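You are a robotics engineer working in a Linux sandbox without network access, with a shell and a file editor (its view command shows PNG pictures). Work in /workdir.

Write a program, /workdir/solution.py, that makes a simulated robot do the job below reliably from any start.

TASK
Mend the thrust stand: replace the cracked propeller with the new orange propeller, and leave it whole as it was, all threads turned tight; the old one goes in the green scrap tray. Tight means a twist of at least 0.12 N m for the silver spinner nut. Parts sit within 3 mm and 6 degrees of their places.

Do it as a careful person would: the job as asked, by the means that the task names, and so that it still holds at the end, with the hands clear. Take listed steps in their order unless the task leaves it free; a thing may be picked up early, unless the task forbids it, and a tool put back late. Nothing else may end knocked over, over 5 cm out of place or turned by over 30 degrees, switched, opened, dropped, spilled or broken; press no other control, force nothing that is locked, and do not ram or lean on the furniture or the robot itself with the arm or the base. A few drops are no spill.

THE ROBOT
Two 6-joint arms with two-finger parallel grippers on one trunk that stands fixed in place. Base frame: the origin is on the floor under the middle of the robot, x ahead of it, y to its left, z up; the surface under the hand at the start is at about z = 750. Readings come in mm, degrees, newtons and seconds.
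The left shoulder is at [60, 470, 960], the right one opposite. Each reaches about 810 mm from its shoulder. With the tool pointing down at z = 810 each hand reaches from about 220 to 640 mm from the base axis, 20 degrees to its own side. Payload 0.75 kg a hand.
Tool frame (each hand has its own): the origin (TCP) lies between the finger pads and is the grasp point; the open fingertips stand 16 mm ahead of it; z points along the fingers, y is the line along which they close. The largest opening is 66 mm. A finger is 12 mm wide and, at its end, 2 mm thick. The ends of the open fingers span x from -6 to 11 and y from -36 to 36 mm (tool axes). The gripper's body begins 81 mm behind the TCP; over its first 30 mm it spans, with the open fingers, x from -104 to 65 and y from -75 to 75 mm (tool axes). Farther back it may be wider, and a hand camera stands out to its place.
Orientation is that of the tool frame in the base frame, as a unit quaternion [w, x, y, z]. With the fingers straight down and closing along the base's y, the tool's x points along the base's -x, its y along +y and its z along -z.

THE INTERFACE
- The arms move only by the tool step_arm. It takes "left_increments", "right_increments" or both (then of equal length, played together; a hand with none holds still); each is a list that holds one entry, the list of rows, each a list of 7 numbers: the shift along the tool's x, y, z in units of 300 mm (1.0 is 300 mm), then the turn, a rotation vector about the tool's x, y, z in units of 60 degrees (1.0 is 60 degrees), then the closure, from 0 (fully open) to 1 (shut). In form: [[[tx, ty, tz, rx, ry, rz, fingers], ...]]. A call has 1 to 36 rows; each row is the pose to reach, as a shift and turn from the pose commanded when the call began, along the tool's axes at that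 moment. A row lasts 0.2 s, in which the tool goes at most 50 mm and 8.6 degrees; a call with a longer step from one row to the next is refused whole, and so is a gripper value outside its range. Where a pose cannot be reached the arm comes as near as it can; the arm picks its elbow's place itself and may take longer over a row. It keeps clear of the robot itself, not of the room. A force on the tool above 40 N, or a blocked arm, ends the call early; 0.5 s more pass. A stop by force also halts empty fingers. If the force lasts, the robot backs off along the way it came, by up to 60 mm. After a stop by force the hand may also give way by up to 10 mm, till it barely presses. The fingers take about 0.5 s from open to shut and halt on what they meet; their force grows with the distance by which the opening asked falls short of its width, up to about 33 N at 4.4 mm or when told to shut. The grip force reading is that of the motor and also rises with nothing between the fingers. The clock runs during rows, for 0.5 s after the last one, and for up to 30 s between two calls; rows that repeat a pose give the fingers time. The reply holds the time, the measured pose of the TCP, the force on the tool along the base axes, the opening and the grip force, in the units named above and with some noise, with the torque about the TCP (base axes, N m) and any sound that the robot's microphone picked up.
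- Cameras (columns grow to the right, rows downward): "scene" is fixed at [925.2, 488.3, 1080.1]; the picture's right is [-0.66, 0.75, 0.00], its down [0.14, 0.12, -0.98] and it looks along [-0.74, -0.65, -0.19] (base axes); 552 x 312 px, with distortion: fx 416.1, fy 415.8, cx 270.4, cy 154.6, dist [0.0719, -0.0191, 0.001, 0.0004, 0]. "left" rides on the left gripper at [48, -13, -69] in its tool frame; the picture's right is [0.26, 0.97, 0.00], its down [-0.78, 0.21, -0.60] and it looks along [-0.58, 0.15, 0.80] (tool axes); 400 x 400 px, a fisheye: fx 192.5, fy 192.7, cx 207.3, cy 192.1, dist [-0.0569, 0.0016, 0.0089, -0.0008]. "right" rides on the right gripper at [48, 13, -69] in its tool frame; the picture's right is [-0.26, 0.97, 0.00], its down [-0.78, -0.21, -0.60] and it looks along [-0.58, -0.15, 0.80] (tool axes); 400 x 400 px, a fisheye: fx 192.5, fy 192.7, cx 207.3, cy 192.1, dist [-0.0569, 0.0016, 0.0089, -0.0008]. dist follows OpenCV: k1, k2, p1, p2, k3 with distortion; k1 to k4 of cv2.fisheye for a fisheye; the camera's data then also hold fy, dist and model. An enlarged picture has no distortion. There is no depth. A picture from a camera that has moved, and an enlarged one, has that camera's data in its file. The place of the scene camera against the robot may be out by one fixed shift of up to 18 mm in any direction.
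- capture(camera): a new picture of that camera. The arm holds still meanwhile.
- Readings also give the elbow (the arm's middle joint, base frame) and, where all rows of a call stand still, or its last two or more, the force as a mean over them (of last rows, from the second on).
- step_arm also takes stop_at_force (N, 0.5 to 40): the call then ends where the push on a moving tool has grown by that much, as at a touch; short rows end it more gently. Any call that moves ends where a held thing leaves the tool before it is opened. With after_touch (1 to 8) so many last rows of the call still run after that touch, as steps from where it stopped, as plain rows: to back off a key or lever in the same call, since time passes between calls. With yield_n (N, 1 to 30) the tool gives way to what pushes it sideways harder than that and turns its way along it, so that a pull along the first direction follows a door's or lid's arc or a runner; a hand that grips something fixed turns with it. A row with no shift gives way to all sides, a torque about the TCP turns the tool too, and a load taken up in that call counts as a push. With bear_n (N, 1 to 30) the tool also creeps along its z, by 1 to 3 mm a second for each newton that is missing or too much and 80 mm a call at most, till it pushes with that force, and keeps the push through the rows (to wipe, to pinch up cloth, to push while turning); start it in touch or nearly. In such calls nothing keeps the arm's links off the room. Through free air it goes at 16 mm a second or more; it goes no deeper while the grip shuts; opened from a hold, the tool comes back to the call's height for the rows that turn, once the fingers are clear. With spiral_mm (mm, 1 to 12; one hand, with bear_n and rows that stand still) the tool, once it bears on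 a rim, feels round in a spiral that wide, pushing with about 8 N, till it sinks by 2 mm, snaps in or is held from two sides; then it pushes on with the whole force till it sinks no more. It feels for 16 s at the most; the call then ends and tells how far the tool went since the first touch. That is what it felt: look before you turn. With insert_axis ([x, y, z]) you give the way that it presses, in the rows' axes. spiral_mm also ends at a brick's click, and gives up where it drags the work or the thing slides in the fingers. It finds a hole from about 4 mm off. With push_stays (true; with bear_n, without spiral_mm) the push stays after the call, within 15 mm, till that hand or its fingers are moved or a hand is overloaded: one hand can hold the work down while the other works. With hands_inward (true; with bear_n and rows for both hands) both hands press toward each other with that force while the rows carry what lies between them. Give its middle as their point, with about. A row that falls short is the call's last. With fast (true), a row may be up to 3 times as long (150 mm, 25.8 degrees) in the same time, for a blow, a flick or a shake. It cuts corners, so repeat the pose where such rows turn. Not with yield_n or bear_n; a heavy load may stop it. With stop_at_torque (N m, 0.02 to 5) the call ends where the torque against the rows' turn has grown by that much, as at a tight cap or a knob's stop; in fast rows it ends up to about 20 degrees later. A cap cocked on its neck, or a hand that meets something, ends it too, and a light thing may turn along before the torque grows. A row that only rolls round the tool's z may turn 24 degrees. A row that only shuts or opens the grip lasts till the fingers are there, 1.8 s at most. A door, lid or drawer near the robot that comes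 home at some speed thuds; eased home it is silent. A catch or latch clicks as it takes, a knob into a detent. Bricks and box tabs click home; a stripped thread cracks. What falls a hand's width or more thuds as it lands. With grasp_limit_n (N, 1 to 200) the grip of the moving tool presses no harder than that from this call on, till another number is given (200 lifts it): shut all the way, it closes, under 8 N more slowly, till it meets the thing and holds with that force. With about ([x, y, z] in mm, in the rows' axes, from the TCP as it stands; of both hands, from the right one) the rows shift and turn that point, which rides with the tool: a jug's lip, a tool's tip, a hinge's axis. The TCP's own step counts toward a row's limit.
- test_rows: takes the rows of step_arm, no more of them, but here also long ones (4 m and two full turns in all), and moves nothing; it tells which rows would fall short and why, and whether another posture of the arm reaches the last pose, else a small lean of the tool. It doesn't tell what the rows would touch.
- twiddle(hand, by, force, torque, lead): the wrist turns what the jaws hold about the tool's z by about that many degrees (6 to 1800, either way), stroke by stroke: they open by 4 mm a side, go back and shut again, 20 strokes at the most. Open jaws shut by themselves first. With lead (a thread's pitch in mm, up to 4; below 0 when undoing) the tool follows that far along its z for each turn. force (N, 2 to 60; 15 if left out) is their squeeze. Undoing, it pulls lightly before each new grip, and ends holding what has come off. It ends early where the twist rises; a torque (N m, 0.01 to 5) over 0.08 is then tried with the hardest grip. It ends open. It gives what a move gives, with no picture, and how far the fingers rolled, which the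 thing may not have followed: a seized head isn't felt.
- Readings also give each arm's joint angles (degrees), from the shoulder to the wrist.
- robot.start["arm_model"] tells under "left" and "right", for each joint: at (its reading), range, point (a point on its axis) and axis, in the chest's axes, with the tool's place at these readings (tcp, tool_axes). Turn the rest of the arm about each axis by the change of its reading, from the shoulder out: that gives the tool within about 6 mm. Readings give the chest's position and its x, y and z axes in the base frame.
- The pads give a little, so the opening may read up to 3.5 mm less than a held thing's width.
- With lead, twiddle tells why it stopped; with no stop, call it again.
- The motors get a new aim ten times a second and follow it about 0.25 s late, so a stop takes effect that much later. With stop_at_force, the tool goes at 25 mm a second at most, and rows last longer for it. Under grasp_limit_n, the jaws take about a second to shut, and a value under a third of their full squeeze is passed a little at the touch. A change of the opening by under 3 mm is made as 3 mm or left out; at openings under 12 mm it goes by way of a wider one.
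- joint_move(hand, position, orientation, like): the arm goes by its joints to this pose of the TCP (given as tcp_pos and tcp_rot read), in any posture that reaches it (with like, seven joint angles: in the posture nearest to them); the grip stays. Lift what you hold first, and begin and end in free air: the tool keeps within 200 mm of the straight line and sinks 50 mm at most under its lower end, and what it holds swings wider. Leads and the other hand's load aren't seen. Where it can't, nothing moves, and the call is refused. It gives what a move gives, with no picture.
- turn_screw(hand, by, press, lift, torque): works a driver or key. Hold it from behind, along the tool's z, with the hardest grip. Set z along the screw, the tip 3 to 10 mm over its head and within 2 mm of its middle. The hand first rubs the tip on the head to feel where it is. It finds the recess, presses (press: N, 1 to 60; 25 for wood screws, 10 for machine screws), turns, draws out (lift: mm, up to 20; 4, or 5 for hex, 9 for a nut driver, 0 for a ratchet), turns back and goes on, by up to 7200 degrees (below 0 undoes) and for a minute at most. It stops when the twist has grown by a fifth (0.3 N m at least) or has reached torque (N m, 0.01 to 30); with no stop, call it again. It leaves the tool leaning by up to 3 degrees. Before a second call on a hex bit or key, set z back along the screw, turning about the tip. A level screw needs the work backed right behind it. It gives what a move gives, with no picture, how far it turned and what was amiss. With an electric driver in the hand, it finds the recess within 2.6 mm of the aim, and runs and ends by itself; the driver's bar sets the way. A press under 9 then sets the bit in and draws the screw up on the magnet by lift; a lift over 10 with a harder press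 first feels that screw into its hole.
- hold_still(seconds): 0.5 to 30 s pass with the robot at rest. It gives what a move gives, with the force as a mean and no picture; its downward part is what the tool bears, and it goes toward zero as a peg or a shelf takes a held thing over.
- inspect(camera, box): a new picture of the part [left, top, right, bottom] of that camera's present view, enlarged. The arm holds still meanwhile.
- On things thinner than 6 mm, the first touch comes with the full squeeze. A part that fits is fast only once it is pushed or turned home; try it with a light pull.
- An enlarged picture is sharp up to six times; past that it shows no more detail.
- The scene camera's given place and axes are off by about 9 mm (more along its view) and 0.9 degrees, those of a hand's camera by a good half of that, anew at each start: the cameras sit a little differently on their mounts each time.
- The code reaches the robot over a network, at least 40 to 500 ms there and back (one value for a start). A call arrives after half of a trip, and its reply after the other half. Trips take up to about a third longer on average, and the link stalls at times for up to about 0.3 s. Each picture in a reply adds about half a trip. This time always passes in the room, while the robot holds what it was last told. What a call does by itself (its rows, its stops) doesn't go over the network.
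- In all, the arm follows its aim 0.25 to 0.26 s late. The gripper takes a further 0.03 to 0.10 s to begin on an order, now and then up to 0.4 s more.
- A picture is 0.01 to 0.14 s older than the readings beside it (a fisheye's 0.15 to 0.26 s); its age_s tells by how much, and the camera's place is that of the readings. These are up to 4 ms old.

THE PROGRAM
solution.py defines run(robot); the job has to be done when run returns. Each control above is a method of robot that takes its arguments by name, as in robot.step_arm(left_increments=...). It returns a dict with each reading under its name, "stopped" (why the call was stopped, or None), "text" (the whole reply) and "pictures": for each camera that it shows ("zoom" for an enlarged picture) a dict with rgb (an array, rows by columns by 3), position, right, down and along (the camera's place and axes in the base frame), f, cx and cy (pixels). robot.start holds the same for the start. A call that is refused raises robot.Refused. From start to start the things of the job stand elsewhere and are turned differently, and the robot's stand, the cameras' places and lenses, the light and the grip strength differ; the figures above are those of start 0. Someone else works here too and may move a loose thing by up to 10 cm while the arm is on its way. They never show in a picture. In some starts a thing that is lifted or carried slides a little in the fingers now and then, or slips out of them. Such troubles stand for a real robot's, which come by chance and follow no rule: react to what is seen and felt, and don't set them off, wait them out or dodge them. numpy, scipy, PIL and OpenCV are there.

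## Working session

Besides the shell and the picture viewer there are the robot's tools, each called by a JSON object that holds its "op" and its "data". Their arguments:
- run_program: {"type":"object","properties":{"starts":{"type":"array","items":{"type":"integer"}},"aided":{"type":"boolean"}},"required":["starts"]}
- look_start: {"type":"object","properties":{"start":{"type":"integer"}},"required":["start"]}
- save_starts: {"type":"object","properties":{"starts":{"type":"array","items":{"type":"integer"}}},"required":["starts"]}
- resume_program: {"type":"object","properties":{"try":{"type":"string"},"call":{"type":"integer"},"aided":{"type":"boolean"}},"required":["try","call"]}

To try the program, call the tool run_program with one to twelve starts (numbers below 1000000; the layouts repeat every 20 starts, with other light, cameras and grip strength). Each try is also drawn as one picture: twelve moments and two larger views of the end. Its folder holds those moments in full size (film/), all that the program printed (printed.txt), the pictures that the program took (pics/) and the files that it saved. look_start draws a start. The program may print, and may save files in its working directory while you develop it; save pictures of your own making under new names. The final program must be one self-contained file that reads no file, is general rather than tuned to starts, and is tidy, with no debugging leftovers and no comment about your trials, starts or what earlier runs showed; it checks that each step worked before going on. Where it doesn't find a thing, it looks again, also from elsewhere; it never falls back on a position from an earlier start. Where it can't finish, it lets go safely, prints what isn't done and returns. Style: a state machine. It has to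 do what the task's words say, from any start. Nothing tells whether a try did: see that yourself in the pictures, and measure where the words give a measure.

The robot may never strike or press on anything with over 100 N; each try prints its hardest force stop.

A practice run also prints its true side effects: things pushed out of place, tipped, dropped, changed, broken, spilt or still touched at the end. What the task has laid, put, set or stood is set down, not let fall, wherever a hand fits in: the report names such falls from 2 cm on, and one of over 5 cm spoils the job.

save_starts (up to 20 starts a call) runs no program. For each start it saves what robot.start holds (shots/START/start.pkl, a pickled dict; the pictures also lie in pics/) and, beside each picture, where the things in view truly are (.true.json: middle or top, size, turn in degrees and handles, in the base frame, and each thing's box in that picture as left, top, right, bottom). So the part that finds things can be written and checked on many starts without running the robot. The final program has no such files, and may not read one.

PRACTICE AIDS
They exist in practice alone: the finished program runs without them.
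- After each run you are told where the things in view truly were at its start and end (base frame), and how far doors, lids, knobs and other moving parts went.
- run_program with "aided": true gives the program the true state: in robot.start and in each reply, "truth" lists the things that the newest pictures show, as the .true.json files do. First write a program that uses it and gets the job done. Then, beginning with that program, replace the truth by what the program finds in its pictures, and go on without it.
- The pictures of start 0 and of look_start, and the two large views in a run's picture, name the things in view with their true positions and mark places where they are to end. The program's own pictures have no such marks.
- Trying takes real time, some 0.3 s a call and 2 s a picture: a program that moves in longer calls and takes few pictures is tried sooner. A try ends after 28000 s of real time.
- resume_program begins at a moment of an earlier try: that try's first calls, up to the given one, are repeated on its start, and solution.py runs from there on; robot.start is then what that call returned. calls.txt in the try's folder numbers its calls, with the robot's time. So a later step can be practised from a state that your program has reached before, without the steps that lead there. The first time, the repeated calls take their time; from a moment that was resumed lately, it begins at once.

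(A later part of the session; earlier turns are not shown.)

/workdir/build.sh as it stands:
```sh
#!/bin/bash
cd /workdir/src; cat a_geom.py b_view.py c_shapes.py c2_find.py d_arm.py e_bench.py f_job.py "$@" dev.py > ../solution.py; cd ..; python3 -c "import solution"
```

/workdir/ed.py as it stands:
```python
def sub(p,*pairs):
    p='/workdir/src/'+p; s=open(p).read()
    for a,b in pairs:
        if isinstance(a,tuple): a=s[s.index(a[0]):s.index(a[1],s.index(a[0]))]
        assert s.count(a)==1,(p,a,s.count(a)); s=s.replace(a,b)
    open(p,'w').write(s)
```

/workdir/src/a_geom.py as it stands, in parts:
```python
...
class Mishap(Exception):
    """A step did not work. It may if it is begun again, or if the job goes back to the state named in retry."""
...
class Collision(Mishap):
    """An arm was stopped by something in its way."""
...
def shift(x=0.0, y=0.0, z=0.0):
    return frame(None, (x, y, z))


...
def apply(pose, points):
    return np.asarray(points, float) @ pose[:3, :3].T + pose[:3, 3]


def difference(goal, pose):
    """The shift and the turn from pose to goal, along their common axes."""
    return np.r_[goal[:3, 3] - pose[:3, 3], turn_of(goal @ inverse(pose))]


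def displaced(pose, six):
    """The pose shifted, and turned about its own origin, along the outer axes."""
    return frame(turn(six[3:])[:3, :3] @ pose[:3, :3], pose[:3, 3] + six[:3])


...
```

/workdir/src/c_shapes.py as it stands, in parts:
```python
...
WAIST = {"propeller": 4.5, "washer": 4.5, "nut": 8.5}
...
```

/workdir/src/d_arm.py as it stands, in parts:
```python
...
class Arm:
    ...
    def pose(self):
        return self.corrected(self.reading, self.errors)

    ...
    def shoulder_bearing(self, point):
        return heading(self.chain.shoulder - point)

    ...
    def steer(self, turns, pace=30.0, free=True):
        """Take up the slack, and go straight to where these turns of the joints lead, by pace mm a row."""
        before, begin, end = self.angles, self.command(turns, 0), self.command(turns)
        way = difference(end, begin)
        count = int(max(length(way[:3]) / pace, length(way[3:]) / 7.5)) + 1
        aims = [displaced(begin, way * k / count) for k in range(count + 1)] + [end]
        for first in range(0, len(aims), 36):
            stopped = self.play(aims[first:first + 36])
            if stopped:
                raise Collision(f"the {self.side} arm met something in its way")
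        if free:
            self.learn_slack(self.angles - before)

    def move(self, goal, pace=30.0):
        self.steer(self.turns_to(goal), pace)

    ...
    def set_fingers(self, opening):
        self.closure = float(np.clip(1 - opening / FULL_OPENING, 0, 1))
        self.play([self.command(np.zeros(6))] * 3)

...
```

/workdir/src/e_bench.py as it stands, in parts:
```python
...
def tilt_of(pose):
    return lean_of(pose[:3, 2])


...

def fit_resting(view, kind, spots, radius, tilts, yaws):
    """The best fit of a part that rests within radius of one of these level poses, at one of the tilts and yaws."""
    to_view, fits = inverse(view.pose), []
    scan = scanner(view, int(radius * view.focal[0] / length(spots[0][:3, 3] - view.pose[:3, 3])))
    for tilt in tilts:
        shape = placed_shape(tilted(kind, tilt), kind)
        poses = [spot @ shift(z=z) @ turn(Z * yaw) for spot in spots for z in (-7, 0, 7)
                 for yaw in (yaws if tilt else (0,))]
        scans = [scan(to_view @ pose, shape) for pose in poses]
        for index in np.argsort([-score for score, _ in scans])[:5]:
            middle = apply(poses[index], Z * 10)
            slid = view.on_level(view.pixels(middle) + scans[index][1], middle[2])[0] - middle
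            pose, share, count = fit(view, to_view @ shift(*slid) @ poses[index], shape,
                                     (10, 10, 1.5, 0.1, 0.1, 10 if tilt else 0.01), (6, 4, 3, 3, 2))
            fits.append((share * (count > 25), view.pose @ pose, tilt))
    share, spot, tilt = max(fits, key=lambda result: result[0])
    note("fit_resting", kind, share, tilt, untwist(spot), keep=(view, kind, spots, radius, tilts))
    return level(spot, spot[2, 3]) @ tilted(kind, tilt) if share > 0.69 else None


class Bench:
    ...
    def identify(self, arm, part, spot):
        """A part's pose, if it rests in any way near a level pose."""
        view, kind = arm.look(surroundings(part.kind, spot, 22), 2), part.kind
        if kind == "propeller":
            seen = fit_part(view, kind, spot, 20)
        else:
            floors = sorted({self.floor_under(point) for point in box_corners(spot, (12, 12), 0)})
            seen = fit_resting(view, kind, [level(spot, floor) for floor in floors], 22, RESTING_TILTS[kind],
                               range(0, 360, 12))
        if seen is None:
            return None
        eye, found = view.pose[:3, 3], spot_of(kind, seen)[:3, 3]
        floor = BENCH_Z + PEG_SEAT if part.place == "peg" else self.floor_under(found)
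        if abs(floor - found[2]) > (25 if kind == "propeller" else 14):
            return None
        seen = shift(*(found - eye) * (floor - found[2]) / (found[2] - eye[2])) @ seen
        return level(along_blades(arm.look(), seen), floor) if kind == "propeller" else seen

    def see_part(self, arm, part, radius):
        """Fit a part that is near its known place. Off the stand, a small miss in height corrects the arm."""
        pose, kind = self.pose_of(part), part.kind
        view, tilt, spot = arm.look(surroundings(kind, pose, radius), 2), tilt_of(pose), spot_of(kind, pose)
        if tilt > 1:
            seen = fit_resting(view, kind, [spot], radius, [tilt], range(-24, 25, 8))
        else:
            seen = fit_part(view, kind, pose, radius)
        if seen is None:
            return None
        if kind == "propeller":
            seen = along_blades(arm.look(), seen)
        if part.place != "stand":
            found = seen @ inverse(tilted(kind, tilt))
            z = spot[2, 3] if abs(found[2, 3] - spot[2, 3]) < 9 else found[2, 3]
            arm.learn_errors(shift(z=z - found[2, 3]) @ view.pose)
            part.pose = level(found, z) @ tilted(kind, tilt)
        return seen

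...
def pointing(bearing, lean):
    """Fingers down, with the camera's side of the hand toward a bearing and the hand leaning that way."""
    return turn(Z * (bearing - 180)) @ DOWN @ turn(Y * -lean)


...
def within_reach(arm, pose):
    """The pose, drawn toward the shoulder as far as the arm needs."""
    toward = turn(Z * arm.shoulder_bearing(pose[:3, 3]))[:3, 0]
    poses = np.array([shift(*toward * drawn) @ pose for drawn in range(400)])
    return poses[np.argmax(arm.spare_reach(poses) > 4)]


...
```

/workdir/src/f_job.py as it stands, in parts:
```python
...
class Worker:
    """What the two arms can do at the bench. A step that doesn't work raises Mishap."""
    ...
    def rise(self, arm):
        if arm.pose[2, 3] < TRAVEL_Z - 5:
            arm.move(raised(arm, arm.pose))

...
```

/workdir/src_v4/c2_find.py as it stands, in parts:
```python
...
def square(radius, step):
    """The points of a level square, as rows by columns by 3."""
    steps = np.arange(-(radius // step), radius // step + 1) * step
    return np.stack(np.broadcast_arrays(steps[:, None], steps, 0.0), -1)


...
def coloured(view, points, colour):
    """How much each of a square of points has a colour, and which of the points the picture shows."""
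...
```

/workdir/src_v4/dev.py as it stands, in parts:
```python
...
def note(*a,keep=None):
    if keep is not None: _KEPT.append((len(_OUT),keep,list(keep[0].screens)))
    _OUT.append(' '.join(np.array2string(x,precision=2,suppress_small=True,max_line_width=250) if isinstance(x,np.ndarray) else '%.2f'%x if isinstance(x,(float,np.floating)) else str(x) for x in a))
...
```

```bash
cd /workdir && for s in 4 8; do echo "=== $s"; grep -A3 "^DROP" runs/025_start$s/notes.txt | grep  "T#\|DROP" | cut -c1-160; done; echo; sed -n '/===== fit_washer/,$p' runs/025_start4/notes.txt | grep "FOUND\|PLAN\|MISHAP\|T#" | head -12 | cut -c1-150; echo;  sed -n '/===== fit_nut/,$p' runs/025_start8/notes.txt | grep "FOUND\|PLAN\|MISHAP\|T#\|fit_resting\|held\|GOAL\|clutter" | head -70 | cut -c1-150
```

```text
=== 4
DROP spinner nut [522.59 137.3  872.6 ]
    T#148 nut:(629, 72, 766, 83, 43)
    T#149 nut:(622, 85, 764, 101, 0)
DROP thrust washer [533.04 130.86 870.88]
    T#209 washer:(746, -20, 764, 36, 36)
    T#210 washer:(744, -24, 760, 41, 0)
=== 8
DROP spinner nut [ 420.25 -129.27  877.75]
    T#130 nut:(426, -124, 766, 125, 44)
DROP thrust washer [444.19  51.88 873.15]
    T#172 washer:(504, -31, 754, 9, 0)

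FOUND thrust washer [ 442.29 -184.8   765.    -67.73   70.26   67.73]
PLAN thrust washer inf None
MISHAP fit_washer no hand can move the thrust washer
FOUND thrust washer [ 449.97 -185.25  765.    -68.95   69.49   68.95]
PLAN thrust washer inf None
MISHAP fit_washer no hand can move the thrust washer
FOUND thrust washer [ 421.1  -179.91  765.    -69.21   69.33   69.21]
PLAN thrust washer inf None
MISHAP fit_washer no hand can move the thrust washer
FOUND thrust washer [443.23 -19.85 780.6  -17.09  88.82  17.09]
PLAN thrust washer inf None
MISHAP fit_washer no hand can move the thrust washer

fit_resting nut 0.81 44 [ 423.63 -119.67  749.97    0.      0.01 -126.91]
FOUND spinner nut [ 427.18 -114.95  755.9    48.25   24.1  -119.43]
PLAN spinner nut 60.70 ('right', 25, 0)
fit_resting nut 0.82 44.00 [ 426.52 -121.38  749.24   -0.01   -0.   -126.06]
fit_resting nut 0.67 44.00 [ 427.35 -121.8   750.73    0.03    0.01 -127.75]
MISHAP fit_nut the spinner nut is not where it was
fit_resting nut 0.86 44 [ 425.05 -121.54  750.04    0.     -0.   -127.28]
FOUND spinner nut [ 428.63 -116.84  755.9    48.39   23.98 -119.76]
PLAN spinner nut 52.40 ('right', 25, 0)
fit_resting nut 0.82 44.00 [ 426.39 -121.48  750.84   -0.04   -0.01 -141.08]
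fit_resting nut 0.67 44.00 [ 424.74 -120.49  749.97   -0.03   -0.01 -123.85]
MISHAP fit_nut the spinner nut is not where it was
fit_resting nut 0.89 44 [ 425.32 -121.49  750.22   -0.01    0.   -126.93]
FOUND spinner nut [ 428.88 -116.75  755.9    48.26   24.1  -119.44]
PLAN spinner nut 52.30 ('right', 26, 0)
fit_resting nut 0.75 44.00 [ 426.38 -121.54  750.26   -0.04   -0.01 -145.52]
fit_resting nut 0.60 44.00 [ 424.71 -120.27  750.47   -0.04   -0.01 -124.69]
MISHAP fit_nut the spinner nut is not where it was
fit_resting nut 0.82 44 [ 424.46 -121.15  751.25   -0.      0.   -126.77]
FOUND spinner nut [ 428.07 -116.31  755.9    48.2    24.15 -119.3 ]
PLAN spinner nut 54.35 ('right', 25, 0)
fit_resting nut 0.83 44.00 [ 426.19 -120.82  750.58   -0.04   -0.01 -142.4 ]
fit_resting nut 0.66 44.00 [ 425.03 -120.19  750.42   -0.03   -0.02 -123.66]
MISHAP fit_nut the spinner nut is not where it was
fit_resting nut 0.82 44 [ 425.26 -121.49  751.14    0.     -0.   -127.17]
FOUND spinner nut [ 428.89 -116.71  755.9    48.35   24.02 -119.66]
PLAN spinner nut 51.79 ('right', 26, 0)
fit_resting nut 0.82 44.00 [ 426.05 -120.9   750.7    -0.03   -0.01 -141.71]
fit_resting nut 0.66 44.00 [ 424.92 -120.01  750.23   -0.02   -0.01 -123.91]
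MISHAP fit_nut the spinner nut is not where it was
fit_resting nut 0.82 44 [ 425.13 -121.03  750.88    0.      0.   -126.81]
FOUND spinner nut [ 428.73 -116.24  755.9    48.21   24.14 -119.34]
PLAN spinner nut 53.74 ('right', 26, 0)
fit_resting nut 0.78 44.00 [ 426.48 -120.78  750.71   -0.04   -0.01 -142.62]
fit_resting nut 0.68 44.00 [ 424.97 -119.95  750.61   -0.03   -0.01 -123.76]
MISHAP fit_nut the spinner nut is not where it was
fit_resting nut 0.86 44 [ 424.98 -121.38  750.03   -0.01   -0.   -127.37]
FOUND spinner nut [ 428.57 -116.69  755.9    48.42   23.95 -119.85]
PLAN spinner nut 50.83 ('right', 25, 0)
fit_resting nut 0.80 44.00 [ 426.17 -120.62  750.68   -0.03   -0.01 -142.18]
fit_resting nut 0.61 44.00 [ 424.82 -119.55  750.46    0.01    0.01 -123.57]
MISHAP fit_nut the spinner nut is not where it was
fit_resting nut 0.82 44 [ 425.1  -120.97  749.66    0.     -0.   -126.28]
FOUND spinner nut [ 428.58 -116.24  755.9    48.02   24.32 -118.85]
PLAN spinner nut 53.82 ('right', 26, 0)
fit_resting nut 0.82 44.00 [ 426.43 -120.45  751.01   -0.04   -0.02 -141.53]
fit_resting nut 0.70 44.00 [ 425.1  -119.88  749.78    0.01   -0.   -123.81]
    T#535 nut:(426, -123, 766, 127, 44)
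held [-0.84  0.4  20.74] slid [-0.66 -1.05 -0.07 -1.35 -1.09  0.  ]
    T#537 nut:(426, -124, 767, 127, 43)
    T#538 nut:(424, -124, 769, 127, 43)
    T#539 nut:(425, -124, 773, 127, 43)
    T#540 nut:(425, -123, 778, 127, 44)
    T#541 nut:(425, -125, 779, 127, 43)
    T#542 nut:(427, -122, 784, 127, 44)
GOAL 3.48
    T#543 nut:(426, -122, 907, 127, 44)
    T#544 nut:(431, -144, 909, 141, 2)
    T#545 nut:(433, -142, 875, 142, 2)
clutter 0.03 [ 108.26 -122.18    0.  ]
    T#547 nut:(433, -143, 800, 142, 2)
held [-0.91  0.22 20.59] slid [-0.79 -0.87  0.02 -0.58 -0.52 -0.  ]
    T#549 nut:(433, -141, 776, 142, 1)
    T#550 nut:(434, -141, 774, 142, 1)
    T#551 nut:(432, -143, 768, 142, 1)
    T#552 nut:(433, -142, 768, 142, 1)
    T#553 nut:(433, -142, 765, 142, 1)
    T#554 nut:(434, -141, 764, 142, 1)
    T#555 nut:(433, -141, 764, 142, 1)
    T#557 nut:(434, -141, 765, 142, 1)
```

```bash
cd /workdir && grep -h -B1 -A0 "fit_resting washer\|^FOUND thrust" runs/025_start4/notes.txt | grep -v "    #\|^--" | head -5; grep -h "^match washer" runs/02[2-5]_*/notes.txt | awk '{print $2,$3,$4,$NF}' | head -60 | column -c 200; grep -n -B6 -A6 "thud" runs/019_start7/notes.txt | grep "T#\|thud\|=====" | cut -c1-160 | head -30; grep -h "fit_resting washer" runs/025_start*/notes.txt | awk '{print $3,$4,$5,$6,$7}' | sort -r | head -30 | column -c 200
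```

```text
fit_resting washer 0.00 0 [559.37 130.68 750.     0.     0.     0.  ]
fit_resting washer 0.28 90 [427.64  90.3  769.68  -0.    -0.02  -7.77]
fit_resting washer 0.44 90 [465.25  93.68 769.61  -0.02  -0.02 -94.42]
fit_resting washer 0.51 90 [448.76  -6.12 750.16  -0.    -0.01 -56.63]
fit_resting washer 0.70 90 [451.65   4.47 749.7   -0.01  -0.03 -32.04]
133-    T#122 nut:(325, 30, 878, 161, 0)
135-    T#123 nut:(325, 30, 880, 161, 0)
137-    T#124 nut:(325, 31, 910, 161, 0)
138-    T#125 nut:(393, -56, 761, -153, 90)
139:!#125 stopped in row 8 (left hand): the held thing left the tool; the commanded pose is now the measured one ['heard: thud', 'stopped in row 8 (left hand): 
141-===== recoverbash: column: command not found
bash: column: command not found
```

```bash
cd /workdir && grep -h "^match washer" runs/02[2-5]_*/notes.txt | tr -d '[]' | awk '{printf "%s,%s:%s  ", $3,$4,$NF}' | cut -c1-2500; echo; grep -h "fit_resting washer" runs/025_start*/notes.txt | tr -d '[]'| awk '{print $3,$4,$5,$6}' | sort -r | head -30 | tr '\n' ';'; echo; sed -n 105,141p runs/019_start7/notes.txt | grep -v "    #" | cut -c1-230 | tail -22; grep "held" runs/022_start7/notes.txt | cut -c1-120 | head -30
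```

```text
480.73,42.57:0.24  473.73,48.57:0.87  588.,43.07:0.19  599.,41.07:0.86  430.42,-14.5:0.83  432.42,-13.5:0.85  423.19,87.42:0.11  408.19,86.42:0.10  466.19,87.42:0.10  468.19,72.42:0.11  None,0.10:0.10  None,0.10:0.10  448.19,-23.58:0.13  None,0.10:0.10  467.19,-26.58:0.12  470.19,-11.58:0.14  466.19,-7.58:0.11  469.19,7.42:0.20  None,0.10:0.10  None,0.10:0.10  None,0.10:0.10  None,0.10:0.10  609.19,-104.58:0.31  610.19,-119.58:0.23  609.19,-123.58:0.21  610.19,-138.58:0.24  608.19,-148.58:0.16  610.19,-163.58:0.28  611.52,-102.37:0.27  608.52,-105.37:0.20  606.52,-166.37:0.23  606.52,-166.37:0.24  609.52,-126.37:0.21  608.52,-125.37:0.18  609.52,-145.37:0.17  610.52,-145.37:0.16  462.52,-169.37:0.16  447.52,-171.37:0.16  418.45,-172.3:0.16  433.45,-172.3:0.18  442.45,-171.3:0.12  457.45,-171.3:0.17  418.01,-172.75:0.18  433.01,-172.75:0.20  419.11,-171.41:0.16  434.11,-171.41:0.16  459.11,-170.41:0.12  444.11,-170.41:0.16  490.11,-172.41:0.11  505.11,-170.41:0.16  438.11,-170.41:0.10  440.11,-171.41:0.10  None,0.10:0.10  471.11,3.59:0.23  468.11,-11.41:0.16  407.4,94.82:0.21  None,0.10:0.10  381.4,93.82:0.21  None,0.10:0.10  467.4,91.82:0.19  469.4,84.82:0.11  470.4,1.82:0.17  468.4,-13.18:0.13  471.4,28.82:0.17  471.4,43.82:0.12  473.4,73.82:0.13  470.4,58.82:0.12  466.4,-29.18:0.12  470.4,-17.18:0.10  None,0.10:0.10  418.4,-176.18:0.23  433.4,-173.18:0.17  514.4,-173.18:0.15  499.4,-171.18:0.16  430.4,-17.18:0.14  415.4,-19.18:0.11  444.4,-175.18:0.13  459.4,-172.18:0.17  419.15,-171.95:0.18  434.15,-171.95:0.21  419.9,-172.27:0.15  434.9,-171.27:0.16  482.9,-171.27:0.12  497.9,-171.27:0.15  438.9,-172.27:0.11  453.9,-171.27:0.16  462.9,-170.27:0.10  457.9,-171.27:0.10  418.81,-171.5:0.16  433.81,-171.5:0.18  418.62,-172.2:0.18  433.62,-172.2:0.21  418.88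,-170.84:0.16  433.88,-170.84:0.17  553.88,-169.84:0.12  538.88,-169.84:0.17  473.88,-169.84:0.11  458.88,-170.84:0.16  583.4,-170.25:0.17  568.4,-170.25:0.18  419.4,-172.25:0.16  419.4,-172.25:0.18  527.4,-172.25:0.15  542.4,-171.25:0.17  614.27,-101.88:0.33  614.27,-104.88:0.20  610.27,-166.88:0.20  608.27,-167.88:0.19  429.27,-170.88:0.18  444.27,-171.88:0.20  419.79,-171.6:0.15  434.79,-171.6:0.16  561.79,-169.6:0.12  546.79,-170.6:0.17  444.79,-170.6:0.11  459.79,-171.6:0.15  501.13,-26.32:0.78  501.13,-31.32:0.79  

0.94 0 502.79 -30.14;0.94 0 502.38 -31.06;0.85 90 454.44 -179.18;0.84 90 450.61 -22.05;0.79 90 595.05 -177.3;0.75 90 426.04 -180.65;0.74 90 433.84 -180.45;0.73 90 450.89 -180.57;0.73 90 450.08 -180.98;0.72 90 446.27 -14.97;0.72 90 445.71 -180.27;0.72 90 442.39 -180.44;0.72 90 420.31 -175.58;0.71 90 426.17 -180.09;0.70 90 451.65 4.47;0.69 90 527.64 -179.75;0.69 90 489.81 -178.86;0.69 90 448.77 -180.53;0.69 90 420.47 -175.79;0.68 90 430.56 -179.05;0.66 90 514.33 -179.99;0.66 90 489.08 -180.31;0.66 90 426.78 -179.72;0.66 90 422.34 -175.01;0.65 90 421.83 -174.03;0.64 90 484.85 -180.21;0.64 90 441.52 -179.91;0.64 90 433.72 -180.15;0.63 90 431.1 -178.15;0.63 90 427.78 -180.35;
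TURN -123.68 -123.41 torque 0.05 [ 3.4 -5.7  0.4] 22.60 108.00
    T#111 nut:(325, 30, 872, 162, 0)
===== park_nut
PLAN spinner nut left cost 33.98 lean 0.00 bearing 90.00
see_stand left False 0.88 166 tilt [0.17 0.2 ] z 749.73 moved [ 0.62 -1.35 -0.02]
see_stand left False 0.82 150 tilt [0.16 0.16] z 750.17 moved [0.29 0.11 0.02]
  settle [ 0.06 -0.69  0.25 -0.13 -0.05 -0.19] 0.64 -0.25
fit_part spinner nut hand 0.93 89 [-0.17  0.06  0.57  0.9   0.26 -0.  ]
held [-0.51  0.12 18.28] slid [-0.17  0.06  0.57  0.9   0.26 -0.  ]
see_stand left False 0.86 140 tilt [ 0.06 -0.04] z 749.79 moved [ 0.12 -0.2  -0.01]
TAKEN spinner nut [ -0.3    0.25 108.78]
    T#121 nut:(325, 30, 875, 162, 0)
  slide 3.00 2.78 [ 0.27 -0.06] [-1.5  0.8 -3.7]
    T#122 nut:(325, 30, 878, 161, 0)
  slide 6.00 5.88 [-0.29  0.39] [ 4.4 -7.9 -2.4]
    T#123 nut:(325, 30, 880, 161, 0)
  slide 9.00 7.98 [-0.04 -0.01] [ 0.8 -2.1 -3.6]
    T#124 nut:(325, 31, 910, 161, 0)
    T#125 nut:(393, -56, 761, -153, 90)
!#125 stopped in row 8 (left hand): the held thing left the tool; the commanded pose is now the measured one ['heard: thud', 'stopped in row 8 (left hand): the held thing left the tool; the commanded pose is now the measured one']
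MISHAP park_nut the left arm was stopped: stopped in row 8 (left hand): the held thing left the tool; the commanded pose is now the measured one
===== recover
held [-0.81  0.66 20.9 ] slid [ 0.49 -1.26 -2.53  2.71  0.28  0.  ]
held [ 0.28  0.23 17.31] slid [ 0.06 -0.16  1.05  0.34 -0.09  0.  ]
held [ 3.19  0.14 17.09] slid [0.38 0.42 0.93 0.12 0.18 0.  ]
held [ 2.96  0.16 17.54] slid [0.39 0.2  0.48 0.05 0.1  0.  ]
held [ 2.48  0.07 16.75] slid [-0.33  0.6   0.86 -0.19  0.55  0.6 ]
held [ 1.04  0.08 17.52] slid [  1.17   0.62   0.21  -0.05   0.14 -10.06]
held [ 2.4   0.21 17.96] slid [-0.14  0.23  0.67  0.82  0.35  0.01]
held [ 2.34  0.21 18.16] slid [-0.08  0.23  0.47  0.76  0.44 -0.16]
held [ 2.52  0.17 17.86] slid [-0.26  0.19  0.77  0.66  0.62 -0.06]
held [ 2.73  0.19 17.09] slid [-0.52  0.16  0.67  0.22 -0.03 -0.  ]
held [ 2.72  0.2  17.12] slid [-0.5   0.14  0.64  0.44 -0.09  0.  ]
held [ 2.72  0.21 17.11] slid [-0.5   0.14  0.65  0.43 -0.16  0.  ]
held [ 2.71  0.21 17.12] slid [-0.49  0.14  0.64  0.44 -0.11  0.  ]
held [-2.64  0.33 21.51] slid [ 0.75 -3.6  -2.63 -0.24  1.18  0.  ]
held [-1.2  -0.01 21.41] slid [ 0.4  -2.16 -2.54  0.88  1.31 -0.  ]
held [ 0.24  0.29 18.64] slid [ 0.7  -0.71  0.22  0.6  -0.47 -0.  ]
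```

```bash
cd /workdir && cat > tmp/e3.py <<'EOF'
import sys; sys.path.insert(0,'/workdir')
from ed import sub
sub('d_arm.py',('''            if stopped:
                raise Collision(''','''            if stopped and "left the tool" in stopped:
                raise Mishap(f"what the {self.side} hand held has slipped out")
            if stopped:
                raise Collision('''))
sub('e_bench.py',('def fit_resting(view, kind, spots, radius, tilts, yaws):','def fit_resting(view, kind, spots, radius, tilts, yaws, share_needed):'),
('if share > 0.69 else None','if share > share_needed else None'),
('range(0, 360, 12))\n','range(0, 360, 12), 0.69)\n'),
('range(-24, 25, 8))','range(-24, 25, 8), 0.5)'),
('''        seen = shift(*(found - eye) * (floor - found[2]) / (found[2] - eye[2])) @ seen
''','''        seen = shift(*(found - eye) * (floor - found[2]) / (found[2] - eye[2])) @ seen
        if kind == "washer" and tilt_of(seen) > 1:
            return seen if coloured(view, apply(seen, Z * WAIST[kind]) + square(5, 1.0), blueness)[0].mean() > 0.4 else None
'''))
EOF
python3 tmp/e3.py; cat > src/x7.py <<'EOF'


# dev: let the parts fall once in a carry
_DROP={'spinner nut':[1,3],'thrust washer':[2],'cracked propeller':[],'new propeller':[]}
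_N={}
_travel=Worker.travel
def _travel2(self,arm,goal):
    if arm.held:
        n=_N[arm.held.name]=_N.get(arm.held.name,0)+1
    if arm.held and n in _DROP[arm.held.name]:
        self.rise(arm); way=difference(goal,arm.pose); way[2]=0; way[3:]=0
        p=(arm.pose[:3,3]+way[:3]*_SHARE)
        arm.move(within_reach(arm,shift(*p)@pointing(arm.shoulder_bearing(p),-_TILT)))
        note('DROP',arm.held.name,arm.pose[:3,3])
        arm.closure=0.3; arm.move(displaced(arm.pose,way*0.25)); arm.set_fingers(0); raise Mishap('dropped')
    _travel(self,arm,goal)
Worker.travel=_travel2
_SHARE=0.6; _TILT=18
EOF
./build.sh x7.py
```

```text
(no output)
```

{"op": "run_program", "data": {"starts": [3,9,10,11], "aided": true}}

```text
start 3: the program ran to its end; ended at 4310 s after 2913 calls; force stops 0; side effects: none; picture: runs/026_start3/film.png
truly, at the start (base frame, mm): new orange propeller middle [422.0, 169.0, 772.0], turned 10.0 degrees; blue thrust washer middle [325.0, 30.0, 848.0], turned -90.0 degrees; silver spinner nut middle [325.0, 30.0, 867.0], turned -90.0 degrees; cracked propeller middle [325.0, 30.0, 839.0], turned -90.0 degrees; green scrap tray top [368.0, -148.0, 754.0], turned -88.0 degrees; green scrap tray middle [368.0, -148.0, 761.0], turned -88.0 degrees; red propeller nut middle [586.0, -180.0, 947.0], turned -90.0 degrees; motor bell middle [586.0, -180.0, 925.0], turned to 0.0 degrees (shut 0.0, open 360.0); thrust stand middle [325.0, 30.0, 806.0], turned -90.0 degrees; long-nose pliers middle [595.0, -205.0, 759.0], turned -85.0 degrees; propeller peg middle [422.0, 169.0, 763.0], turned -80.0 degrees; pliers handle middle [612.0, -189.0, 759.0], turned to -0.0 degrees (shut 0.0, open 35.0); roll stick middle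 [295.0, 402.0, 816.0], turned to -0.0 degrees (shut -25.0, open 25.0); blue spudger middle [652.0, -143.0, 757.0], turned -106.0 degrees; transmitter power button middle [295.0, 450.0, 792.0], slid to -0.0 (shut 0.0, open 2.0); black battery lead middle [665.0, -333.0, 783.0]
truly, at the end (base frame, mm): new orange propeller middle [422.0, 169.0, 772.0], turned 10.0 degrees; blue thrust washer middle [325.0, 29.0, 848.0], turned -90.0 degrees; silver spinner nut middle [550.0, 138.0, 761.0], turned -65.0 degrees; cracked propeller middle [325.0, 29.0, 839.0], turned -90.0 degrees; green scrap tray top [368.0, -148.0, 754.0], turned -88.0 degrees; roll stick middle [295.0, 402.0, 816.0], turned to -0.0 degrees (shut -25.0, open 25.0); transmitter power button middle [295.0, 450.0, 792.0], slid to -0.0 (shut 0.0, open 2.0); throttle stick middle [283.0, 498.0, 813.0], turned to -25.0 degrees (shut -25.0, open 25.0); radio transmitter middle [318.0, 450.0, 771.0], turned -90.0 degrees; arming switch middle [350.0, 518.0, 806.0], turned to -25.0 degrees (shut -25.0, open 25.0); tare button middle [482.0, 475.0, 772.0], slid to -0.0 (shut 0.0, open 2.0); red propeller nut middle [586.0, -520.0, 947.0], turned -90.0 degrees; motor bell middle [586.0, -520.0, 925.0], turned to 0.0 degrees (shut 0.0, open 360.0); propeller peg middle [422.0, 169.0, 763.0], turned -80.0 degrees; green scrap tray middle [368.0, -148.0, 761.0], turned -88.0 degrees; spare radio receiver middle [570.0, -494.0, 763.0], turned -63.0 degrees
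truly, parts that move: motor bell turns from 0 (shut) to 360 (open) degrees: 0 at the start, 0 to 0 on the way, 0 at the end; pliers handle turns from 0 (shut) to 35 (open) degrees: -0 at the start, -0 to -0 on the way, -0 at the end; roll stick turns from -25 (shut) to 25 (open) degrees: -0 at the start, -0 to -0 on the way, -0 at the end; transmitter power button slides from 0 (shut) to 2 (open) mm: -0 at the start, -0 to -0 on the way, -0 at the end; throttle stick turns from -25 (shut) to 25 (open) degrees: -25 at the start, -25 to -25 on the way, -25 at the end; arming switch turns from -25 (shut) to 25 (open) degrees: -25 at the start, -25 to -25 on the way, -25 at the end; motor bell turns from 0 (shut) to 360 (open) degrees: 0 at the start, 0 to 0 on the way, 0 at the end; motor bell turns from 0 (shut) to 360 (open) degrees: 0 at the start, 0 to 0 on the way, 0 at the end
park_nut: dropped
park_nut: the spinner nut is not to be seen
park_nut: the spinner nut is not to be seen
park_nut: the spinner nut is not to be seen
park_nut: the spinner nut is not to be seen
park_nut: the spinner nut is not to be seen
park_nut: the spinner nut is not to be seen
park_nut: the spinner nut is not to be seen
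park_nut: the spinner nut is not to be seen
park_nut: the spinner nut is not to be seen
park_nut: the spinner nut is not to be seen
park_nut: the spinner nut is not to be seen
park_nut: the spinner nut is not to be seen
park_nut: the spinner nut is not to be seen
park_nut: the spinner nut is not to be seen
Not done: take the nut off; take the washer off; lay the cracked propeller in the tray; fit the new propeller; fit the washer; fit the nut; turn the nut tight; check the finished work

start 9: the program ran to its end; ended at 929 s after 722 calls; force stops 0; side effects: none; picture: runs/026_start9/film.png
truly, at the start (base frame, mm): new orange propeller middle [389.0, 109.0, 772.0], turned 17.0 degrees; blue thrust washer middle [375.0, -20.0, 848.0], turned -90.0 degrees; silver spinner nut middle [375.0, -20.0, 867.0], turned -90.0 degrees; cracked propeller middle [375.0, -20.0, 839.0], turned -90.0 degrees; green scrap tray top [454.0, -200.0, 754.0], turned -114.0 degrees; propeller peg middle [389.0, 109.0, 763.0], turned -73.0 degrees; thrust stand middle [375.0, -20.0, 806.0], turned -90.0 degrees; green scrap tray middle [454.0, -200.0, 761.0], turned -114.0 degrees; roll stick middle [345.0, 352.0, 816.0], turned to -0.0 degrees (shut -25.0, open 25.0); red propeller nut middle [636.0, -230.0, 947.0], turned -90.0 degrees; motor bell middle [636.0, -230.0, 925.0], turned to 0.0 degrees (shut 0.0, open 360.0); transmitter power button middle [345.0, 400.0, 792.0], slid to -0.0 (shut 0.0, open 2.0); radio transmitter middle [368.0, 400.0, 771.0], turned -90.0 degrees; throttle stick middle [333.0, 448.0, 813.0], turned to -25.0 degrees (shut -25.0, open 25.0); long-nose pliers middle [645.0, -255.0, 759.0], turned -85.0 degrees; pliers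 handle middle [662.0, -239.0, 759.0], turned to -0.0 degrees (shut 0.0, open 35.0)
truly, at the end (base frame, mm): new orange propeller middle [375.0, -20.0, 839.0], turned -89.0 degrees; blue thrust washer middle [375.0, -20.0, 848.0], turned -34.0 degrees; silver spinner nut middle [433.0, -170.0, 765.0], turned 91.0 degrees; cracked propeller middle [452.0, -199.0, 758.0], turned 164.0 degrees; green scrap tray top [452.0, -203.0, 754.0], turned -112.0 degrees; radio transmitter middle [368.0, 400.0, 771.0], turned -90.0 degrees; green scrap tray middle [452.0, -203.0, 761.0], turned -112.0 degrees; propeller peg middle [389.0, 109.0, 763.0], turned -73.0 degrees; red propeller nut middle [636.0, -230.0, 947.0], turned -90.0 degrees; motor bell middle [636.0, -230.0, 925.0], turned to 0.0 degrees (shut 0.0, open 360.0); bench scale middle [600.0, 470.0, 761.0], turned -90.0 degrees; scale pan middle [624.0, 470.0, 778.0], slid to 0.1 (shut -1.0, open 4.0); motor bell middle [636.0, -570.0, 925.0], turned to 0.0 degrees (shut 0.0, open 360.0); spare radio receiver middle [620.0, -544.0, 763.0], turned -63.0 degrees; thrust stand middle [375.0, -20.0, 806.0], turned -90.0 degrees; long-nose pliers middle [645.0, -255.0, 759.0], turned -85.0 degrees
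truly, parts that move: roll stick turns from -25 (shut) to 25 (open) degrees: -0 at the start, -0 to -0 on the way, -0 at the end; motor bell turns from 0 (shut) to 360 (open) degrees: 0 at the start, 0 to 0 on the way, 0 at the end; transmitter power button slides from 0 (shut) to 2 (open) mm: -0 at the start, -0 to -0 on the way, -0 at the end; throttle stick turns from -25 (shut) to 25 (open) degrees: -25 at the start, -25 to -25 on the way, -25 at the end; pliers handle turns from 0 (shut) to 35 (open) degrees: -0 at the start, -0 to -0 on the way, -0 at the end; motor bell turns from 0 (shut) to 360 (open) degrees: 0 at the start, 0 to 0 on the way, 0 at the end; motor bell turns from 0 (shut) to 360 (open) degrees: 0 at the start, 0 to 0 on the way, 0 at the end; arming switch turns from -25 (shut) to 25 (open) degrees: -25 at the start, -25 to -25 on the way, -25 at the end
park_nut: dropped
scrap: the cracked propeller does not come down on the tray
scrap: the cracked propeller is not where it was
fit_washer: dropped
fit_nut: no hand can move the spinner nut
fit_nut: no hand can move the spinner nut
fit_nut: no hand can move the spinner nut
fit_nut: no hand can move the spinner nut
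fit_nut: no hand can move the spinner nut
fit_nut: no hand can move the spinner nut
fit_nut: no hand can move the spinner nut
fit_nut: no hand can move the spinner nut
fit_nut: no hand can move the spinner nut
fit_nut: no hand can move the spinner nut
fit_nut: no hand can move the spinner nut
Not done: fit the nut; turn the nut tight; check the finished work

start 10: the program did not end by itself; ended at 2895 s after 1940 calls; force stops 0; side effects: none; picture: runs/026_start10/film.png
truly, at the start (base frame, mm): new orange propeller middle [404.0, 230.0, 772.0], turned 19.0 degrees; blue thrust washer middle [325.0, 80.0, 848.0], turned -90.0 degrees; silver spinner nut middle [325.0, 80.0, 867.0], turned -90.0 degrees; cracked propeller middle [325.0, 80.0, 839.0], turned -90.0 degrees; green scrap tray top [323.0, -115.0, 754.0], turned -60.0 degrees; green scrap tray middle [323.0, -115.0, 761.0], turned -60.0 degrees; red propeller nut middle [586.0, -130.0, 947.0], turned -90.0 degrees; motor bell middle [586.0, -130.0, 925.0], turned to 0.0 degrees (shut 0.0, open 360.0); propeller peg middle [404.0, 230.0, 763.0], turned -71.0 degrees; thrust stand middle [325.0, 80.0, 806.0], turned -90.0 degrees; roll stick middle [295.0, 452.0, 816.0], turned to -0.0 degrees (shut -25.0, open 25.0); transmitter power button middle [295.0, 500.0, 792.0], slid to -0.0 (shut 0.0, open 2.0); long-nose pliers middle [595.0, -155.0, 759.0], turned -85.0 degrees; radio transmitter middle [318.0, 500.0, 771.0], turned -90.0 degrees; tare button middle [482.0, 525.0, 772.0], slid to -0.0 (shut 0.0, open 2.0); pliers handle middle [612.0, -139.0, 759.0], turned to -0.0 degrees (shut 0.0, open 35.0)
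truly, at the end (base frame, mm): new orange propeller middle [404.0, 231.0, 773.0], turned 7.0 degrees; blue thrust washer middle [325.0, 80.0, 848.0], turned -90.0 degrees; silver spinner nut middle [362.0, 213.0, 761.0], turned 37.0 degrees; cracked propeller middle [325.0, 80.0, 839.0], turned -90.0 degrees; green scrap tray top [323.0, -115.0, 754.0], turned -60.0 degrees; thrust stand middle [325.0, 80.0, 806.0], turned -90.0 degrees; propeller peg middle [404.0, 230.0, 763.0], turned -71.0 degrees; green scrap tray middle [323.0, -115.0, 761.0], turned -60.0 degrees; red propeller nut middle [586.0, -470.0, 947.0], turned -90.0 degrees; motor bell middle [586.0, -470.0, 925.0], turned to 0.0 degrees (shut 0.0, open 360.0); voltage checker middle [660.0, 201.0, 756.0], turned -10.0 degrees; roll stick middle [295.0, 452.0, 816.0], turned to -0.0 degrees (shut -25.0, open 25.0); motor bell middle [586.0, -130.0, 925.0], turned to 0.0 degrees (shut 0.0, open 360.0); red propeller nut middle [586.0, -130.0, 947.0], turned -90.0 degrees; spare radio receiver middle [570.0, -444.0, 763.0], turned -63.0 degrees; five-wire signal lead middle [557.0, -506.0, 757.0], turned -90.0 degrees
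truly, parts that move: motor bell turns from 0 (shut) to 360 (open) degrees: 0 at the start, 0 to 0 on the way, 0 at the end; roll stick turns from -25 (shut) to 25 (open) degrees: -0 at the start, -0 to -0 on the way, -0 at the end; transmitter power button slides from 0 (shut) to 2 (open) mm: -0 at the start, -0 to -0 on the way, -0 at the end; tare button slides from 0 (shut) to 2 (open) mm: -0 at the start, -0 to -0 on the way, -0 at the end; pliers handle turns from 0 (shut) to 35 (open) degrees: -0 at the start, -0 to -0 on the way, -0 at the end; throttle stick turns from -25 (shut) to 25 (open) degrees: -25 at the start, -25 to -25 on the way, -25 at the end; motor bell turns from 0 (shut) to 360 (open) degrees: 0 at the start, 0 to 0 on the way, 0 at the end; motor bell turns from 0 (shut) to 360 (open) degrees: 0 at the start, 0 to 0 on the way, 0 at the end
park_nut: dropped
park_nut: the spinner nut is not to be seen
park_nut: the spinner nut is not to be seen
park_nut: the spinner nut is not to be seen
park_nut: the spinner nut is not to be seen
park_nut: the spinner nut is not to be seen
park_nut: the spinner nut is not to be seen
park_nut: the spinner nut is not to be seen
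park_nut: the spinner nut is not to be seen
park_nut: the spinner nut is not to be seen

start 11: the program ran to its end; ended at 628 s after 388 calls; force stops 0; side effects: none; picture: runs/026_start11/film.png
truly, at the start (base frame, mm): new orange propeller middle [321.0, 109.0, 772.0], turned 5.0 degrees; blue thrust washer middle [375.0, -20.0, 848.0], turned -90.0 degrees; silver spinner nut middle [375.0, -20.0, 867.0], turned -90.0 degrees; cracked propeller middle [375.0, -20.0, 839.0], turned -90.0 degrees; green scrap tray top [439.0, -200.0, 754.0], turned -97.0 degrees; propeller peg middle [321.0, 109.0, 763.0], turned -85.0 degrees; red propeller nut middle [636.0, -230.0, 947.0], turned -90.0 degrees; motor bell middle [636.0, -230.0, 925.0], turned to 0.0 degrees (shut 0.0, open 360.0); thrust stand middle [375.0, -20.0, 806.0], turned -90.0 degrees; green scrap tray middle [439.0, -200.0, 761.0], turned -97.0 degrees; roll stick middle [345.0, 352.0, 816.0], turned to -0.0 degrees (shut -25.0, open 25.0); transmitter power button middle [345.0, 400.0, 792.0], slid to -0.0 (shut 0.0, open 2.0); radio transmitter middle [368.0, 400.0, 771.0], turned -90.0 degrees; throttle stick middle [333.0, 448.0, 813.0], turned to -25.0 degrees (shut -25.0, open 25.0); long-nose pliers middle [645.0, -255.0, 759.0], turned -85.0 degrees; arming switch middle [400.0, 468.0, 806.0], turned to -25.0 degrees (shut -25.0, open 25.0)
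truly, at the end (base frame, mm): new orange propeller middle [321.0, 109.0, 772.0], turned 5.0 degrees; blue thrust washer middle [507.0, -90.0, 754.0], turned -90.0 degrees; silver spinner nut middle [360.0, -168.0, 765.0], turned -94.0 degrees; cracked propeller middle [375.0, -20.0, 839.0], turned -90.0 degrees; green scrap tray top [439.0, -200.0, 754.0], turned -97.0 degrees; roll stick middle [345.0, 352.0, 816.0], turned to -0.0 degrees (shut -25.0, open 25.0); throttle stick middle [333.0, 448.0, 813.0], turned to -25.0 degrees (shut -25.0, open 25.0); radio transmitter middle [368.0, 400.0, 771.0], turned -90.0 degrees; green scrap tray middle [439.0, -200.0, 761.0], turned -97.0 degrees; propeller peg middle [321.0, 109.0, 763.0], turned -85.0 degrees; red propeller nut middle [636.0, -230.0, 947.0], turned -90.0 degrees; motor bell middle [636.0, -230.0, 925.0], turned to 0.0 degrees (shut 0.0, open 360.0); bench scale middle [600.0, 470.0, 761.0], turned -90.0 degrees; motor bell middle [636.0, -570.0, 925.0], turned to 0.0 degrees (shut 0.0, open 360.0); scale pan middle [624.0, 470.0, 778.0], slid to 0.1 (shut -1.0, open 4.0); spare radio receiver middle [620.0, -544.0, 763.0], turned -63.0 degrees
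truly, parts that move: motor bell turns from 0 (shut) to 360 (open) degrees: 0 at the start, 0 to 0 on the way, 0 at the end; roll stick turns from -25 (shut) to 25 (open) degrees: -0 at the start, -0 to -0 on the way, -0 at the end; transmitter power button slides from 0 (shut) to 2 (open) mm: -0 at the start, -0 to -0 on the way, -0 at the end; throttle stick turns from -25 (shut) to 25 (open) degrees: -25 at the start, -25 to -25 on the way, -25 at the end; arming switch turns from -25 (shut) to 25 (open) degrees: -25 at the start, -25 to -25 on the way, -25 at the end; scale pan slides from -1 (shut) to 4 (open) mm: 0.1 at the start, 0.1 to 0.1 on the way, 0.1 at the end; motor bell turns from 0 (shut) to 360 (open) degrees: 0 at the start, 0 to 0 on the way, 0 at the end; motor bell turns from 0 (shut) to 360 (open) degrees: 0 at the start, 0 to 0 on the way, 0 at the end
park_nut: dropped
scrap: no hand can move the cracked propeller
scrap: no hand can move the cracked propeller
scrap: no hand can move the cracked propeller
scrap: no hand can move the cracked propeller
scrap: no hand can move the cracked propeller
scrap: no hand can move the cracked propeller
scrap: no hand can move the cracked propeller
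scrap: no hand can move the cracked propeller
scrap: no hand can move the cracked propeller
scrap: no hand can move the cracked propeller
scrap: no hand can move the cracked propeller
scrap: no hand can move the cracked propeller
scrap: no hand can move the cracked propeller
scrap: no hand can move the cracked propeller
Not done: lay the cracked propeller in the tray; fit the new propeller; fit the washer; fit the nut; turn the nut tight; check the finished work
```

```bash
cd /workdir && ls -la runs/026_start10 | head -20; tail -3 runs/026_start10/printed.txt; tail -4 runs/026_start10/calls.txt | cut -c1-200; free -m; df -h . | tail -1; du -sh runs; ls -la runs/026_start3/log.pkl; cat /sys/fs/cgroup/memory.events 2>/dev/null; cat /sys/fs/cgroup/memory.max 2>/dev/null
```

```text
total 1508
drwxr-xr-x  4 agent agent    4096 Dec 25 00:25 .
drwxr-xr-x 46 agent agent    4096 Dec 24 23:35 ..
-rw-r--r--  1 agent agent   41931 Jan  1  1970 calls.txt
drwxr-xr-x  2 agent agent    4096 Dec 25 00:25 film
-rw-r--r--  1 agent agent 1317990 Jan  1  1970 film.png
drwxr-xr-x  2 agent agent   65536 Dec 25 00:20 pics
-rw-r--r--  1 agent agent     414 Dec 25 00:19 printed.txt
-rw-r--r--  1 agent agent   91192 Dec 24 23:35 solution.py
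park_nut: the spinner nut is not to be seen
park_nut: the spinner nut is not to be seen
park_nut: the spinner nut is not to be seen
1937 2892.5 s step_arm
1938 2894.1 s step_arm
1939 2894.2 s capture
1940 2894.5 s inspect
               total        used        free      shared  buff/cache   available
Mem:            3984         293        3763          13         103        3691
Swap:              0           0           0
/dev/vda        252G  8.6G   73G  11% /
4.4G	runs
-rw-r--r-- 1 agent agent 611492284 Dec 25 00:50 runs/026_start3/log.pkl
```

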